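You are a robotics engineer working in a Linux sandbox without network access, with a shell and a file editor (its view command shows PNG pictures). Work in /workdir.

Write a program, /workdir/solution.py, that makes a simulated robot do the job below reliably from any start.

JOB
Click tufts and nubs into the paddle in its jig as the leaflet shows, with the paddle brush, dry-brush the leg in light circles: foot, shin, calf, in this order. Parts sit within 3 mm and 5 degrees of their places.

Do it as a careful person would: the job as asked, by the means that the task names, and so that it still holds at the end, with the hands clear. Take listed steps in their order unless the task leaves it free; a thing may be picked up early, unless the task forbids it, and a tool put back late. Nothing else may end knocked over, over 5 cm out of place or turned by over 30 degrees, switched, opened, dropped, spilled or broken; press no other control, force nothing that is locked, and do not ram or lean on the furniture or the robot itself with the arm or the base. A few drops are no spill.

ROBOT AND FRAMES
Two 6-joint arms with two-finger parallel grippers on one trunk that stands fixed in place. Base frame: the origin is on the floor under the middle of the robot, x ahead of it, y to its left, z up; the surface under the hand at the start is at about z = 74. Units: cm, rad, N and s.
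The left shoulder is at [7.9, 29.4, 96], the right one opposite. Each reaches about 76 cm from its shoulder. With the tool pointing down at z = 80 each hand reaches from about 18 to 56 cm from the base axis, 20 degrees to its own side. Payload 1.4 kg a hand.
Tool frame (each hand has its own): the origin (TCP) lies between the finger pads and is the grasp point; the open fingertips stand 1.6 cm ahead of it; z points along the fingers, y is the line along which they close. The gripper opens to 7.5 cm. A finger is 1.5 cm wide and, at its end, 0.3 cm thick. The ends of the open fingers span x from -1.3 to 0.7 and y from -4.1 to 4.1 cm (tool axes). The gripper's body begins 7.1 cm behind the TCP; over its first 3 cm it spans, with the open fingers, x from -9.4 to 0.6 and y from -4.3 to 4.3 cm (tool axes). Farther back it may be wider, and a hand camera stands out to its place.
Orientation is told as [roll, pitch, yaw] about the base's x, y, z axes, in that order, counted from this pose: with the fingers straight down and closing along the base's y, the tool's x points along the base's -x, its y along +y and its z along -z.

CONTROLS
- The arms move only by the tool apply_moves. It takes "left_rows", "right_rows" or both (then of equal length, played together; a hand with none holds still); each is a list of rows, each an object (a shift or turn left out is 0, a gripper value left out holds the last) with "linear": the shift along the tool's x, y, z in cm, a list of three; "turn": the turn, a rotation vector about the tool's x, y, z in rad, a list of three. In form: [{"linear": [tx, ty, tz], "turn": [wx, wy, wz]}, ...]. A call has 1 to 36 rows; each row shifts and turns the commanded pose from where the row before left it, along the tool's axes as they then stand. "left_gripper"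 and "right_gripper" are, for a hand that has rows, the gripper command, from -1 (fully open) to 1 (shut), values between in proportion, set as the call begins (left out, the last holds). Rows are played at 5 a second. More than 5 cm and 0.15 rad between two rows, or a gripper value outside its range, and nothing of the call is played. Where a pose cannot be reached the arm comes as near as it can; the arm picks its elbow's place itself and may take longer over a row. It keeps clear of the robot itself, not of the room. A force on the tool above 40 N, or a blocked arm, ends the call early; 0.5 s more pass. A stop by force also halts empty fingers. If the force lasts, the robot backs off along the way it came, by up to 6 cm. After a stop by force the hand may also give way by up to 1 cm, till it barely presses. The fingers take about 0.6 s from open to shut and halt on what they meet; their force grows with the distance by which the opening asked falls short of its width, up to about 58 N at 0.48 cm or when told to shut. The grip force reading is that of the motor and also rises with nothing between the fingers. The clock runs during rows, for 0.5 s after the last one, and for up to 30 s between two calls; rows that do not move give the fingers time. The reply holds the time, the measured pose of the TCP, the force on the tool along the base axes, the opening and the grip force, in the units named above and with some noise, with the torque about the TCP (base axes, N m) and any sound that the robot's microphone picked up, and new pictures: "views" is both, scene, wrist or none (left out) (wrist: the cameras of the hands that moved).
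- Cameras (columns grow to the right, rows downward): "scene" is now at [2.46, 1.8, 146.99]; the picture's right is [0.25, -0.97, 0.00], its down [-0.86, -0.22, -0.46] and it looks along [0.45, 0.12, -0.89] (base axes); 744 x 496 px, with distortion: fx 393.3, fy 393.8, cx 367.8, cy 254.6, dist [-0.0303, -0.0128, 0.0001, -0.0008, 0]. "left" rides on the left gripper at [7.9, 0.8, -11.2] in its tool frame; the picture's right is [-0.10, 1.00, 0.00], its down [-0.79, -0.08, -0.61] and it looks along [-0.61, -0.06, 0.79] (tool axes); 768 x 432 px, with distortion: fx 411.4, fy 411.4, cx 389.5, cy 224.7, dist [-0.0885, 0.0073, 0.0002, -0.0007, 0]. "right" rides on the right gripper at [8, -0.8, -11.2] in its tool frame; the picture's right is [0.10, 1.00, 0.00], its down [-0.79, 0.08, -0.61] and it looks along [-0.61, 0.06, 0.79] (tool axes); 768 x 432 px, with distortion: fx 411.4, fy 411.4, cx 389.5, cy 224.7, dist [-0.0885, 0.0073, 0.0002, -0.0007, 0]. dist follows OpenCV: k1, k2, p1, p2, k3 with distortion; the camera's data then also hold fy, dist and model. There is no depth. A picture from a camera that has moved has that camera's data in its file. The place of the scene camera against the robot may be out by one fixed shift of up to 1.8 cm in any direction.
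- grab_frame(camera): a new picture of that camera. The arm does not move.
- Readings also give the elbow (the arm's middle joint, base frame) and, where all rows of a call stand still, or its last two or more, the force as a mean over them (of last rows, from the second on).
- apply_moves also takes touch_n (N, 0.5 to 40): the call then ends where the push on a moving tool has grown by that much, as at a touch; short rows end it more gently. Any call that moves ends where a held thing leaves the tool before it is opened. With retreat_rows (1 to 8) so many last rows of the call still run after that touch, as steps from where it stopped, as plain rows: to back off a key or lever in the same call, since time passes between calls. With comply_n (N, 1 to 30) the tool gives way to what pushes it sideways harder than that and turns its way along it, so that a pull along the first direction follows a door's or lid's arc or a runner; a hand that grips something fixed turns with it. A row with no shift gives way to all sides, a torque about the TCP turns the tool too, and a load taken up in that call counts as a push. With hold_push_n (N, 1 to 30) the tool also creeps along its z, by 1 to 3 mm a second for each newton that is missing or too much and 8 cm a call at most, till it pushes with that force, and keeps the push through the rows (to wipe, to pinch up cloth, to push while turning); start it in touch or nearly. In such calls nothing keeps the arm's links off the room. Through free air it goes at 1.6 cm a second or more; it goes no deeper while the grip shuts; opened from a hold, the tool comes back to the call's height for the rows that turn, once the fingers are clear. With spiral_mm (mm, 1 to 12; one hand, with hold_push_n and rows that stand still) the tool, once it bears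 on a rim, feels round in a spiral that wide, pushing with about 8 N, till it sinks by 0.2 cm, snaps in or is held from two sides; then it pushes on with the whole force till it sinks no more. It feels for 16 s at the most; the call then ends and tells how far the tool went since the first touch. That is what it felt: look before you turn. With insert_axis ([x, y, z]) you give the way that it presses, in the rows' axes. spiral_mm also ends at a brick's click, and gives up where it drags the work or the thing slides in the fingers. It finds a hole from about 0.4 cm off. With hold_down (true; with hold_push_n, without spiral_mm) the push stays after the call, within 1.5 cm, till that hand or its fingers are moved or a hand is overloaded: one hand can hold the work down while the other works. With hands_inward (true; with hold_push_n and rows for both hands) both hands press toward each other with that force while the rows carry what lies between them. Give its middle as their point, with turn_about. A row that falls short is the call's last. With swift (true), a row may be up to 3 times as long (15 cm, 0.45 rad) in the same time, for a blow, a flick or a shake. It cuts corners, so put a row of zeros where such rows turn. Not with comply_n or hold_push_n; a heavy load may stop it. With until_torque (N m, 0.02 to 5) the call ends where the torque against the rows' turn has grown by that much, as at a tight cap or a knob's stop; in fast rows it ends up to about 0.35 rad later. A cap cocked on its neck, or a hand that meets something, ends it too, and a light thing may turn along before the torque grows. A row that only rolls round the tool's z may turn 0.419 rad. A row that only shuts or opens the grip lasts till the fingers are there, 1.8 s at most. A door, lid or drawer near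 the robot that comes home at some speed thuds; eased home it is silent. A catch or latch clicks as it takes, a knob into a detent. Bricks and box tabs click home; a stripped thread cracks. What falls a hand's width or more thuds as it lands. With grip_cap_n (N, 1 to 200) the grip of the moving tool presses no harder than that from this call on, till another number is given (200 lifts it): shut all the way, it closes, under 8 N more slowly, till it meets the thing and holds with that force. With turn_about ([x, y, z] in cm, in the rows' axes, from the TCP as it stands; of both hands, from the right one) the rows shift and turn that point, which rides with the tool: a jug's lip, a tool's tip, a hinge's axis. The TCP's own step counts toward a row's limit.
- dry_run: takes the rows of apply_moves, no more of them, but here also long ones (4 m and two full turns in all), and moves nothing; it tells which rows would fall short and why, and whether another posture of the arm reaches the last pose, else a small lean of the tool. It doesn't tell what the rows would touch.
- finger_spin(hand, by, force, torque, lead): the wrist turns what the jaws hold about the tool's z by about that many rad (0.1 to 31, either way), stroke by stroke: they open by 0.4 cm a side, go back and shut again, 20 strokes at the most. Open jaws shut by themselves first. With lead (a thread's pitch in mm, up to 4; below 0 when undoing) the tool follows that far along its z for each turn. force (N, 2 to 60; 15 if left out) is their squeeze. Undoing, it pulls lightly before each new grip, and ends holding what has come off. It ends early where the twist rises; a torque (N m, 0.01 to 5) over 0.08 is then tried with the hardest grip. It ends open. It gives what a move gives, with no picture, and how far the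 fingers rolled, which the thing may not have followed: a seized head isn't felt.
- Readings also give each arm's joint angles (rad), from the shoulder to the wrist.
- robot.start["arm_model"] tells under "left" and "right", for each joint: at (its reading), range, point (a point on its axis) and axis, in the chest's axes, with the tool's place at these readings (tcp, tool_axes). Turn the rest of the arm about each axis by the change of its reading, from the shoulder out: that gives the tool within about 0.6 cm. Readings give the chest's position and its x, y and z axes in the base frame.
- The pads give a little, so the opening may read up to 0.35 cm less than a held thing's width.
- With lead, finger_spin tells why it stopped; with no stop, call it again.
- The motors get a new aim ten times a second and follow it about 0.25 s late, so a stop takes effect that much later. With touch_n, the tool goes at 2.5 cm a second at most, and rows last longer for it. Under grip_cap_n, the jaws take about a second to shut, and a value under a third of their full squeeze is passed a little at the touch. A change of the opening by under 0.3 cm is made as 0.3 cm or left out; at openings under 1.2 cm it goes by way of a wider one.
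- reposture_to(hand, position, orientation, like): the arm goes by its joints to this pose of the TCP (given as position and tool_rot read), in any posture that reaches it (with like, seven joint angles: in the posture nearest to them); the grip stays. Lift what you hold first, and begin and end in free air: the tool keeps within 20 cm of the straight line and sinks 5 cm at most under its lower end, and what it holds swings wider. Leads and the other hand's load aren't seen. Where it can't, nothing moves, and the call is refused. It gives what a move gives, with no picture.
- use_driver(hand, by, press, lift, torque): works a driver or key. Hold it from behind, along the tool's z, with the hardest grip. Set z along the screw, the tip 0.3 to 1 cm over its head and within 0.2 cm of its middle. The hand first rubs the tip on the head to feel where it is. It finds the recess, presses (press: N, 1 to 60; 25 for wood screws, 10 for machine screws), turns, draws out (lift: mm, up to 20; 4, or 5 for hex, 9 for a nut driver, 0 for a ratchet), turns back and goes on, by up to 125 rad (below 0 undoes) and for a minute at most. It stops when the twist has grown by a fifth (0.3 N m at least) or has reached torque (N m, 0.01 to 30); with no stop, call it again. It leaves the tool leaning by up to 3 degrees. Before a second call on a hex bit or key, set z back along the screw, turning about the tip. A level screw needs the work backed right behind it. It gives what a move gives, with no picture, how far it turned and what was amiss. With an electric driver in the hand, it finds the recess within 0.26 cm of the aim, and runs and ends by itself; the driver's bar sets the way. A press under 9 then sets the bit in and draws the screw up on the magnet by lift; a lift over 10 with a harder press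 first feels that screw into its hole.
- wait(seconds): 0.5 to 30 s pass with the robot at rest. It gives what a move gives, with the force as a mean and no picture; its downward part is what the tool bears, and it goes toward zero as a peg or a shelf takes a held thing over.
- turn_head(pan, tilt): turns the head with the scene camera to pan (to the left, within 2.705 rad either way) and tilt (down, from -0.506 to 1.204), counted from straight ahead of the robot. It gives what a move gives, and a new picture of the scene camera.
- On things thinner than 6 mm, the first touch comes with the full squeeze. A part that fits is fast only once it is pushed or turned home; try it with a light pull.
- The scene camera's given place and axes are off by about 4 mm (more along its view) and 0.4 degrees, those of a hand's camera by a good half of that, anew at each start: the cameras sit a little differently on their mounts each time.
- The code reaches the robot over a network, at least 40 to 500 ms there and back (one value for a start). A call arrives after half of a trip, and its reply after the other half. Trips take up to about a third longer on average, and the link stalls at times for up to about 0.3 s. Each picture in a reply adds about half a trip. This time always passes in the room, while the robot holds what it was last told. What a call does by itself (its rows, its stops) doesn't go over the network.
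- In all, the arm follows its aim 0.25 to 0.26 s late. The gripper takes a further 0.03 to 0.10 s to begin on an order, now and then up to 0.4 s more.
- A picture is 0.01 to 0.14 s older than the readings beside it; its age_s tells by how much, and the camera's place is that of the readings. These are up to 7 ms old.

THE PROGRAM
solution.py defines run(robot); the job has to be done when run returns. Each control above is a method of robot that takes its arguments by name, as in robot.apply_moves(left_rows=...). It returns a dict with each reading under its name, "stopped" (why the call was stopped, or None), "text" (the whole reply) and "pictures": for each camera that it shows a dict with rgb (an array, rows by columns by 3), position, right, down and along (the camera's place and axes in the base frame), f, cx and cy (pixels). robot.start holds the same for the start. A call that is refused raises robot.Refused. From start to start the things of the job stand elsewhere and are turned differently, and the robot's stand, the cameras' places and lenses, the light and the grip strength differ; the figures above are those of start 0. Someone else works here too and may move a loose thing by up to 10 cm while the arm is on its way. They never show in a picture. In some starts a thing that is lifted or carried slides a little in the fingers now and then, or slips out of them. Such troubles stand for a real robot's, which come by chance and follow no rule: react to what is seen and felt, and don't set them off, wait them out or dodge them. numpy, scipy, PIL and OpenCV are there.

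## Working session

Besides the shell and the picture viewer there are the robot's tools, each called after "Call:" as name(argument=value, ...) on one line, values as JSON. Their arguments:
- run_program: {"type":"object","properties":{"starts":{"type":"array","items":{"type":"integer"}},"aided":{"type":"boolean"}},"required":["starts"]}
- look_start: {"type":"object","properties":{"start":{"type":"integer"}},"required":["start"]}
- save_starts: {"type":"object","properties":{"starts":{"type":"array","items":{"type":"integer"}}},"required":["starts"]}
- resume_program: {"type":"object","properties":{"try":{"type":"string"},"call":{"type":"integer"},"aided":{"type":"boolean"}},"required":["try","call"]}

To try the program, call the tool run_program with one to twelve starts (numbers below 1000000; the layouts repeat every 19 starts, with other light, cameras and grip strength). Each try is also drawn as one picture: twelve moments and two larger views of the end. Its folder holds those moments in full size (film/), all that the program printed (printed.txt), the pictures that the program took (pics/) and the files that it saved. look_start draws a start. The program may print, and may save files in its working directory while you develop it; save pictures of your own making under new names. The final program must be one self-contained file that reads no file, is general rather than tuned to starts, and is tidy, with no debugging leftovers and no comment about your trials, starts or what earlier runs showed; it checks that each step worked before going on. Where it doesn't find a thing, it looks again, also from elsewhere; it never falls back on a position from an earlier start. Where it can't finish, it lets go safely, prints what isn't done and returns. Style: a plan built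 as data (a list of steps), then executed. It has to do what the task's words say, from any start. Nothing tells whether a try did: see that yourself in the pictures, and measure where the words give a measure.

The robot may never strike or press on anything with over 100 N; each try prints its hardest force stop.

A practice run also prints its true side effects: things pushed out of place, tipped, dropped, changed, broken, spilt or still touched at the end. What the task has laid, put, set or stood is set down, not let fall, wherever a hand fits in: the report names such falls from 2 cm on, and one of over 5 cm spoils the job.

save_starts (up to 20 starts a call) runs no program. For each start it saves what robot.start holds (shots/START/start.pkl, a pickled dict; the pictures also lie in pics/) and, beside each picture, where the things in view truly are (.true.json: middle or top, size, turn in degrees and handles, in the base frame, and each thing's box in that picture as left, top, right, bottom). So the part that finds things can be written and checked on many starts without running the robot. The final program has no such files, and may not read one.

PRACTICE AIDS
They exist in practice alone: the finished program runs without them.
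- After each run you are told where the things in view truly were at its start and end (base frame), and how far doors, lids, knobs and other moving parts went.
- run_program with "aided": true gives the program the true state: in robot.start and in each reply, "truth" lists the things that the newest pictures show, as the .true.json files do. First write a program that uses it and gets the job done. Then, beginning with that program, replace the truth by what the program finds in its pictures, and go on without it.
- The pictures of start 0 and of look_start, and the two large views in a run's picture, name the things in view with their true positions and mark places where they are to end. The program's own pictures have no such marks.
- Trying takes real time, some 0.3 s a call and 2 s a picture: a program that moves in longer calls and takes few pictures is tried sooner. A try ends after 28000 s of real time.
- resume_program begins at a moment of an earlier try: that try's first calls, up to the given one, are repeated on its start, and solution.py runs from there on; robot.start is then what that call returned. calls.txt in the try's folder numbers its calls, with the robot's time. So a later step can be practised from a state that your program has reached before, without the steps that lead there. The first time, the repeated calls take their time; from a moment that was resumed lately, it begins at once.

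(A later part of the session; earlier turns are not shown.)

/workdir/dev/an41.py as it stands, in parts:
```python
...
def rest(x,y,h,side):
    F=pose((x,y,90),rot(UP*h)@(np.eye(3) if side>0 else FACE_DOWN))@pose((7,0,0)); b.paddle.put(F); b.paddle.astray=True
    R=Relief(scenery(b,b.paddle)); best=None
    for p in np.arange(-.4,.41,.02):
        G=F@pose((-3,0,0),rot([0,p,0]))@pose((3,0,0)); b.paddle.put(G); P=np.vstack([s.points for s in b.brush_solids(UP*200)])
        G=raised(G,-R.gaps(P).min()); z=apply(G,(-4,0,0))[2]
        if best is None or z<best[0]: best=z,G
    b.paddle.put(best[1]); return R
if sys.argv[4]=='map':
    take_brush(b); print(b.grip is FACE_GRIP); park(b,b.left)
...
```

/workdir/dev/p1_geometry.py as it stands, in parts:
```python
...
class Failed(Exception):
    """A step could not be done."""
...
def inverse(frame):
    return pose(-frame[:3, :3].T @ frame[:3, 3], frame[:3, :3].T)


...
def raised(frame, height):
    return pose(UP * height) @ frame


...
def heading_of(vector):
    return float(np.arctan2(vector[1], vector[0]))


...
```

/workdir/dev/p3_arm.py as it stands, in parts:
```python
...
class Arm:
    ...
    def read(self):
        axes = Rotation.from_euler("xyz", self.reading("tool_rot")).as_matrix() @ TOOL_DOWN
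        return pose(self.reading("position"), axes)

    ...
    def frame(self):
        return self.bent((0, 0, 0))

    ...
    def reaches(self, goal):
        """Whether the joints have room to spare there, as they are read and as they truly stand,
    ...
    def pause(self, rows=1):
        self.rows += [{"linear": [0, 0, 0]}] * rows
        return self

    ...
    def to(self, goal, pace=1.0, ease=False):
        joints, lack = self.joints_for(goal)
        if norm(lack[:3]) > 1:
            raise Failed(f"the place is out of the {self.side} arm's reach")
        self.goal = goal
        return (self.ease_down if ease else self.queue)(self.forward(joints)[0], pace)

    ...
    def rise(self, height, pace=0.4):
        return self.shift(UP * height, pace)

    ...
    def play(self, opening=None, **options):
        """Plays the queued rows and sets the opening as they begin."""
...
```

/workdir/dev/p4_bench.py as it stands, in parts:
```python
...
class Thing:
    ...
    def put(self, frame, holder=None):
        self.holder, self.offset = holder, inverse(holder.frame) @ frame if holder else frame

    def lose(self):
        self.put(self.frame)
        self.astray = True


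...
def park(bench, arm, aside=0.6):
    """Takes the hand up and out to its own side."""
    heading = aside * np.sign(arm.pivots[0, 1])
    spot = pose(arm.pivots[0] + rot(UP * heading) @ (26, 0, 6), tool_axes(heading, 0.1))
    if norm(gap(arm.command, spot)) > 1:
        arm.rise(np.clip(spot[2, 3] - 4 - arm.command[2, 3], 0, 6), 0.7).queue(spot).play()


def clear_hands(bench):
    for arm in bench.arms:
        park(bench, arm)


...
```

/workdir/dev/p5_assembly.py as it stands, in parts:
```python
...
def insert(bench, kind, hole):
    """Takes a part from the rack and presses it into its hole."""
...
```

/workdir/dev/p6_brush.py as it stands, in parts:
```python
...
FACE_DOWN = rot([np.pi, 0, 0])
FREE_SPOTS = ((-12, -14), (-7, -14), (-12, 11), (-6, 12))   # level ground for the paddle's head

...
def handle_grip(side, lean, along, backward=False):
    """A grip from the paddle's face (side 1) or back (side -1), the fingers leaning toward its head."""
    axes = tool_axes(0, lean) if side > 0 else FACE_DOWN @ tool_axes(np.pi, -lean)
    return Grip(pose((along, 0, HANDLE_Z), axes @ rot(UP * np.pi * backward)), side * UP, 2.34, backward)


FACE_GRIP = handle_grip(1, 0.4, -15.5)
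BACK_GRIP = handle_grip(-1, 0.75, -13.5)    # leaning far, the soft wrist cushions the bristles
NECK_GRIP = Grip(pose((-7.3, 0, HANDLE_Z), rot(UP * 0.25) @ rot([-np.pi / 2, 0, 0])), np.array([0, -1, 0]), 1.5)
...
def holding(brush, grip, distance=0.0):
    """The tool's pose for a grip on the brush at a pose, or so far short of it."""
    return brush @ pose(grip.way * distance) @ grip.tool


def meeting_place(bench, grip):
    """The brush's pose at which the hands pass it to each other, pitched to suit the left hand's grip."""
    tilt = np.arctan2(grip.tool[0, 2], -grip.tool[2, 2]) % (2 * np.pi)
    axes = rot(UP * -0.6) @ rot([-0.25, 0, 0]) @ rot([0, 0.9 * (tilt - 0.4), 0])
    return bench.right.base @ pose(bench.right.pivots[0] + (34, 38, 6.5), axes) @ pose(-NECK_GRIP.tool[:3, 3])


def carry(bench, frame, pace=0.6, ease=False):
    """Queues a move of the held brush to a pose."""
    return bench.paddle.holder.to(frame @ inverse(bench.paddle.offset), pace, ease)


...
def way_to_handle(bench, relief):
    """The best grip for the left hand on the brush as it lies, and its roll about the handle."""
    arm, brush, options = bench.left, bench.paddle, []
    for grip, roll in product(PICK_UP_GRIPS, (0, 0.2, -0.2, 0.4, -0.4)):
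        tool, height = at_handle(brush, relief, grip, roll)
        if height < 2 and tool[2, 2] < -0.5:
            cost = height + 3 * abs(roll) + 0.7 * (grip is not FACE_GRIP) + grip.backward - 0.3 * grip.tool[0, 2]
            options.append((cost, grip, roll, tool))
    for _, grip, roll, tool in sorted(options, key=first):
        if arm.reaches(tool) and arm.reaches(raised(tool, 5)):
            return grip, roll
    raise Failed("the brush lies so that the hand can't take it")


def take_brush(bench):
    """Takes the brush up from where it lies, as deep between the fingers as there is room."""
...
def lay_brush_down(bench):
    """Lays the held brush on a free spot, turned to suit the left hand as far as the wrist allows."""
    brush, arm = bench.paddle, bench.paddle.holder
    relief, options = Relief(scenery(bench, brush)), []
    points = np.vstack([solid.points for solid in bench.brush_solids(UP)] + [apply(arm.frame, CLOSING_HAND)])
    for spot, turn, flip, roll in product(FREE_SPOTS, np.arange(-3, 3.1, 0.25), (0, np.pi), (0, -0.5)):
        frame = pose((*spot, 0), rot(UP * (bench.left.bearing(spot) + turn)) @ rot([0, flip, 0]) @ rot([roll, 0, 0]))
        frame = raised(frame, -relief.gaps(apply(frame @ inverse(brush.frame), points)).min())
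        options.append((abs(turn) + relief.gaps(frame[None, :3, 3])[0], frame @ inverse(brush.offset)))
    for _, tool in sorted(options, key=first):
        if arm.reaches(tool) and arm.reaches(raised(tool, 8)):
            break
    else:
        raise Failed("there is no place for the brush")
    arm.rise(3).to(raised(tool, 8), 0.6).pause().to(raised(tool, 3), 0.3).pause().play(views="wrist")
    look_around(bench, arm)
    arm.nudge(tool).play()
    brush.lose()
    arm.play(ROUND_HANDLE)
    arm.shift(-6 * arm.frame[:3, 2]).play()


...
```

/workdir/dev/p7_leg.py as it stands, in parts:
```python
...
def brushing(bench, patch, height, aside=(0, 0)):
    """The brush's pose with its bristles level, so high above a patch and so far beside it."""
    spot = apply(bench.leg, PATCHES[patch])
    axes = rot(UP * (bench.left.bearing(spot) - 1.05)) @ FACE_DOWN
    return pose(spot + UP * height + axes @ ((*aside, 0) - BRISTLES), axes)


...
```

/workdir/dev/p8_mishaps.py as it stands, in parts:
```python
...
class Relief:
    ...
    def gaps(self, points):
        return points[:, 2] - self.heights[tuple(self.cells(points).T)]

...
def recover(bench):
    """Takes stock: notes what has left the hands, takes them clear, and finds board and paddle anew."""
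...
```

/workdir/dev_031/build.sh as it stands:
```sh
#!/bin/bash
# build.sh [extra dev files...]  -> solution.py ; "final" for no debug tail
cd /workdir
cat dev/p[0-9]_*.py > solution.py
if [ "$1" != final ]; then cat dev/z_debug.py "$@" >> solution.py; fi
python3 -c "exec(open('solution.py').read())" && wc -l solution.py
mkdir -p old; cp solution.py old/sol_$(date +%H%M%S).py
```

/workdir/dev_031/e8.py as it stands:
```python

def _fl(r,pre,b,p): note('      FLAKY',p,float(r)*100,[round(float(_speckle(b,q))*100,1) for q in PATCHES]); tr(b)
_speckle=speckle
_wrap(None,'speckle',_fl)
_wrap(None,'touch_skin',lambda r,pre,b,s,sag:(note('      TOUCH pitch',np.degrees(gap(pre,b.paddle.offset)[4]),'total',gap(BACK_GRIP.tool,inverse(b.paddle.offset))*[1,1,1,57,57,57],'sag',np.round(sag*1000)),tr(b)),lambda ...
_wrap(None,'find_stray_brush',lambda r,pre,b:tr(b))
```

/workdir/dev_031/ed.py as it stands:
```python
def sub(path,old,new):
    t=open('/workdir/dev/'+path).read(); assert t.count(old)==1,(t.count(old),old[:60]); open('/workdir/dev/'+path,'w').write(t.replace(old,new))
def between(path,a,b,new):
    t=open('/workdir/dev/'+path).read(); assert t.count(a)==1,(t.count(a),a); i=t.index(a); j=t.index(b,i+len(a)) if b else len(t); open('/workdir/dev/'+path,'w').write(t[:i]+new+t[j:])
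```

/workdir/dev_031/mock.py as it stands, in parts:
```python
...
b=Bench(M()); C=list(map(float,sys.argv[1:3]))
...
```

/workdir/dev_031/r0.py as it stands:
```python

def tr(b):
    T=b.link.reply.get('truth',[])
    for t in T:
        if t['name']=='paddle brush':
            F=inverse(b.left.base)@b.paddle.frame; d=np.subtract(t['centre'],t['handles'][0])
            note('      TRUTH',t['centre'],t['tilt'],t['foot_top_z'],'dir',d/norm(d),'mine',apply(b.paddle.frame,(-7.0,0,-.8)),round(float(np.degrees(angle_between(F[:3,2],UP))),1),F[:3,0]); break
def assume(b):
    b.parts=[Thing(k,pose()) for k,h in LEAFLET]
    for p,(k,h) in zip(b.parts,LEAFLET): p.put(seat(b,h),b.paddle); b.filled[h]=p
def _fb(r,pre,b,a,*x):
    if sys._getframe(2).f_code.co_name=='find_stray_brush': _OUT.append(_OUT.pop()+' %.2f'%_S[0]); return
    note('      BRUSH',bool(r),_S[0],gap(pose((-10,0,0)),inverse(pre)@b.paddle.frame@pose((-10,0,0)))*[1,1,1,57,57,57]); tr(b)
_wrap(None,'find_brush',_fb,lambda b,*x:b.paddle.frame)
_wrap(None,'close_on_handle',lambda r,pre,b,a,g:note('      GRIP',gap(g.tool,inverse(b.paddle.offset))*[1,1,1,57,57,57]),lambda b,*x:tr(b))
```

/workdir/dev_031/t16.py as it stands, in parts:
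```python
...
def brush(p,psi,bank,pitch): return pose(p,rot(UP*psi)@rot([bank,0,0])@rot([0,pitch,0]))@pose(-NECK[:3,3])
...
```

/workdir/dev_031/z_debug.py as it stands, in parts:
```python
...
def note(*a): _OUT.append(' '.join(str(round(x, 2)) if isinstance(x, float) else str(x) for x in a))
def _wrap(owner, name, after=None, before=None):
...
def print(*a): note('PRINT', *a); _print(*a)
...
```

```bash
cd /workdir; python3 - <<'E'
import sys; sys.path.insert(0,'/workdir/dev')
from ed import *
sub('p6_brush.py','FREE_SPOTS = ((-12, -14), (-7, -14), (-12, 11), (-6, 12))   # level','FREE_SPOTS = ((-12.5, 1), (-12, -14), (-7, -14))            # level')
E
dev/build.sh dev/r0.py
cat > dev/an43.py <<'E'
exec(open('dev/an41.py').read().split("if sys.argv[4]")[0])
for a in sys.argv[4:]:
    rest(*map(float,a.split(','))); out=[a]
    with contextlib.redirect_stdout(io.StringIO()):
        try:
            for i in range(3):
                take_brush(b); out.append('B' if b.grip.backward else 'plain')
                if not b.grip.backward: break
                lay_brush_down(b); out.append((b.paddle.frame[:3,3],round(heading_of(b.paddle.frame[:3,0]),2),round(b.paddle.frame[2,2],2)))
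        except Failed as e: out.append(e)
    print(*out); b.paddle.lose()
# set-down from the usual grips
for holder,g,F in ((b.left,BACK_GRIP,brushing(b,'foot',8)),(b.right,NECK_GRIP,meeting_place(b,BACK_GRIP)),(b.left,FACE_GRIP,meeting_place(b,FACE_GRIP))):
    with contextlib.redirect_stdout(io.StringIO()) as o:
        clear_hands(b); holder.to(holding(F,g)).play(); b.paddle.put(F,holder); b.grip=g; park(b,holder)
        try: lay_brush_down(b); r=b.paddle.frame[:3,3],b.paddle.frame[:3,0],b.paddle.frame[2,2]
        except Failed as e: r=e; b.paddle.lose()
    print(holder.side,r,[l.split()[4] for l in o.getvalue().split('\n')[-8:-1]])
E
for c in "46.4 15.3" "56.4 5.3" "51.4 25.3"; do echo $c; python3 dev/mock.py $c "exec(open('dev/an43.py').read())" -7,2,3,1 -7,12,-0.4,-1 -7,-12,2.4,1 -7,-12,-.7,-1 2>&1 | grep -v "^  [lr]" | cut -c1-200; done
```

```text
1963 solution.py
46.4 15.3
-7,2,3,1 B (array([-12.00, -14.00, 78.20]), -1.79, np.float64(1.0)) plain
-7,12,-0.4,-1 B (array([-12.49, 1.00, 77.95]), 0.94, np.float64(-1.0)) plain
-7,-12,2.4,1 B (array([-12.00, -14.00, 78.20]), 0.21, np.float64(1.0)) B (array([-12.00, -14.00, 78.20]), 0.21, np.float64(1.0)) B (array([-12.00, -14.00, 78.20]), 0.21, np.float64(1.0))
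-7,-12,-.7,-1 B (array([-12.50, 1.00, 77.95]), 0.94, np.float64(-1.0)) plain
left (array([-12.50, 0.99, 77.95]), array([0.46, -0.89, -0.00]), np.float64(-0.999999998370255)) ['85.1', '88.3', '81.2', '78.4', '75.4', '76.4', '77.5']
right (array([-12.00, -14.00, 79.66]), array([0.70, -0.71, 0.00]), np.float64(0.8775664013167142)) ['88.5', '85.3', '84.2', '77.7', '74.7', '75.9', '76.6']
left (array([-12.00, -14.00, 78.20]), array([0.70, -0.71, -0.00]), np.float64(0.9999999996409503)) ['81.7', '96.1', '90.8', '78.8', '75.8', '75.8', '77.2']
56.4 5.3
-7,2,3,1 B (array([-12.50, 1.00, 77.08]), 0.69, np.float64(1.0)) plain
-7,12,-0.4,-1 B (array([-12.50, 1.00, 77.95]), 0.83, np.float64(-1.0)) plain
-7,-12,2.4,1 B (array([-12.50, 1.01, 77.13]), 0.69, np.float64(1.0)) plain
-7,-12,-.7,-1 B (array([-12.50, 1.01, 77.95]), 0.83, np.float64(-1.0)) plain
left (array([-12.50, 1.00, 77.95]), array([0.83, 0.55, 0.00]), np.float64(-0.9999999991915841)) ['88.3', '81.2', '82.5', '78.4', '75.4', '76.4', '77.5']
right (array([-12.00, -14.00, 79.66]), array([0.70, -0.71, -0.00]), np.float64(0.8775640661697459)) ['88.5', '85.3', '84.2', '77.7', '74.7', '75.9', '76.6']
left (array([-12.00, -14.00, 78.20]), array([0.70, -0.71, -0.00]), np.float64(0.9999999993505274)) ['81.7', '96.1', '90.8', '78.8', '75.8', '75.8', '77.2']
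51.4 25.3
-7,2,3,1 B (array([-12.00, -14.00, 78.10]), -1.51, np.float64(1.0)) plain
-7,12,-0.4,-1 B (array([-12.50, 1.00, 77.95]), 1.28, np.float64(-1.0)) plain
-7,-12,2.4,1 B (array([-12.00, -14.00, 78.10]), -1.51, np.float64(1.0)) plain
-7,-12,-.7,-1 B (array([-12.50, 1.00, 77.95]), 1.28, np.float64(-1.0)) plain
left (array([-12.50, 1.00, 77.95]), array([0.51, 0.86, 0.00]), np.float64(-0.9999999987434961)) ['88.3', '81.2', '82.7', '78.4', '75.4', '76.4', '77.5']
right (array([-12.00, -14.00, 79.66]), array([0.87, -0.49, 0.00]), np.float64(0.8775692965786989)) ['88.5', '85.3', '84.1', '77.6', '74.7', '75.9', '76.6']
left (array([-12.00, -14.00, 78.20]), array([0.87, -0.49, 0.00]), np.float64(0.9999999993542218)) ['81.7', '96.1', '90.8', '78.8', '75.8', '75.8', '77.2']
```

```bash
cd /workdir; python3 - <<'E'
import sys; sys.path.insert(0,'/workdir/dev')
from ed import *
P='p6_brush.py'
sub(P,'+ grip.backward - 0.3','+ 3 * grip.backward - 0.3')
between(P,'        options.append((abs(turn) + relief','    arm.rise(3).to(raised(tool, 8)','''        tool = frame @ inverse(brush.offset)
        if tool[2, 2] < -0.3 and arm.reaches(tool) and arm.reaches(raised(tool, 8)):
            handy = bench.left.reaches(holding(frame, handle_grip(-1 if flip else 1, 0.4, -15.8)))
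            options.append((abs(turn) + relief.gaps(frame[None, :3, 3])[0] - 2 * handy, tool))
    if not options:
        raise Failed("there is no place for the brush")
    tool = min(options, key=first)[1]
''')
E
dev/build.sh dev/r0.py; time (for c in "46.4 15.3" "56.4 20.3"; do echo $c; python3 dev/mock.py $c "exec(open('dev/an43.py').read())" -7,2,3,1 -7,12,-0.4,-1 -7,-12,2.4,1 -7,-12,-.7,-1 2>&1 | grep -v "^  [lr]" | cut -c1-170; done)
cat > dev/e17.py <<'E'
_wrap(None,'way_to_handle',lambda r,*a:note('      WAY',r[0] is FACE_GRIP,r[0].backward,r[0].tool[0,3],float(np.arcsin(r[0].tool[0,2])),r[1]))
_wrap(None,'brush_in',lambda r,*a:note('      HEAD',r[:3,3],heading_of(r[:3,0]),r[2,2]))
_wrap(None,'lay_brush_down',lambda r,pre,b:tr(b),lambda b:note('LAY_BRUSH'))
E
cat dev/e17.py >> dev/e8.py; sed -i "s/f_code.co_name=='find_stray_brush'/f_code.co_name in ('find_stray_brush','find_swung_brush')/" dev/r0.py
cat > dev/e17.py <<'E'
# practice only: open the hand at the hanging meeting pose, to try the recovery
def drop(b):
    arm=b.left; note('DROP')
    carry(b,meeting_place(b,BACK_GRIP)).play()
    b.paddle.lose()
    with suppress(Failed): arm.pause(4).play(3.5)
    recover(b)
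_H=("hold",hold_brush,(BACK_GRIP,))
PLAN=PLAN[:20]+[("drop",drop,()),_H]*2+PLAN[20:]
ATTEMPTS=4
E
dev/build.sh dev/r0.py dev/e8.py dev/e17.py; python3 dev/smoke.py 028_start117:30
```

```text
1964 solution.py
46.4 15.3
-7,2,3,1 B (array([-12.00, -14.00, 78.20]), -1.79, np.float64(1.0)) plain
-7,12,-0.4,-1 B (array([-12.00, -14.00, 79.15]), -2.18, np.float64(-1.0)) plain
-7,-12,2.4,1 B (array([-12.00, -14.00, 78.21]), -1.79, np.float64(1.0)) plain
-7,-12,-.7,-1 B (array([-12.00, -14.00, 79.15]), -2.18, np.float64(-1.0)) plain
left (array([-12.50, 1.00, 77.95]), array([0.46, -0.89, -0.00]), np.float64(-0.9999999981854168)) ['86.3', '88.3', '81.2', '78.4', '75.4', '76.4', '77.5']
right (array([-12.00, -14.00, 79.66]), array([0.70, -0.71, 0.00]), np.float64(0.8775664013167142)) ['88.5', '85.3', '84.2', '77.7', '74.7', '75.9', '76.6']
left (array([-12.01, -14.00, 78.20]), array([0.70, -0.71, 0.00]), np.float64(0.9999999994446819)) ['81.7', '96.1', '90.8', '78.8', '75.8', '75.8', '77.2']
56.4 20.3
-7,2,3,1 B (array([-12.50, 1.00, 77.08]), 0.77, np.float64(1.0)) plain
-7,12,-0.4,-1 B (array([-12.50, 1.00, 77.95]), 1.17, np.float64(-1.0)) plain
-7,-12,2.4,1 B (array([-12.50, 1.00, 77.12]), 0.77, np.float64(1.0)) plain
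-7,-12,-.7,-1 B (array([-12.50, 1.00, 77.95]), 1.17, np.float64(-1.0)) plain
left (array([-12.50, 1.00, 77.95]), array([0.61, 0.79, -0.00]), np.float64(-0.999999998925303)) ['88.3', '81.2', '82.7', '78.4', '75.4', '76.4', '77.5']
right (array([-12.00, -14.00, 79.66]), array([0.85, -0.53, 0.00]), np.float64(0.8775867180921795)) ['88.5', '85.3', '84.2', '77.7', '74.7', '75.9', '76.6']
left (array([-12.00, -14.00, 78.20]), array([0.85, -0.53, 0.00]), np.float64(0.999999998531712)) ['81.7', '96.1', '90.8', '78.8', '75.8', '75.8', '77.2']
1983 solution.py
028_start117 5 ['== check the left hand against the board', '== click a nub part into the middle far hole', 'PICK left nub [-14.30 -22.50 75.90] [0.00 0.28 1.40]', 'INSERT 78.2 [1.76 0.15 80.41] [0.00 0.27]', '== click a nub part into the middle hole', 'PICK left nub [0.70 -11.50 75.90] [0.00 0.28 1.40]', 'INSERT 78.2 [-0.77 0.03 80.17] [0.26 0.27]']
real	1m20.837s
user	1m20.400s
sys	0m0.156s
```

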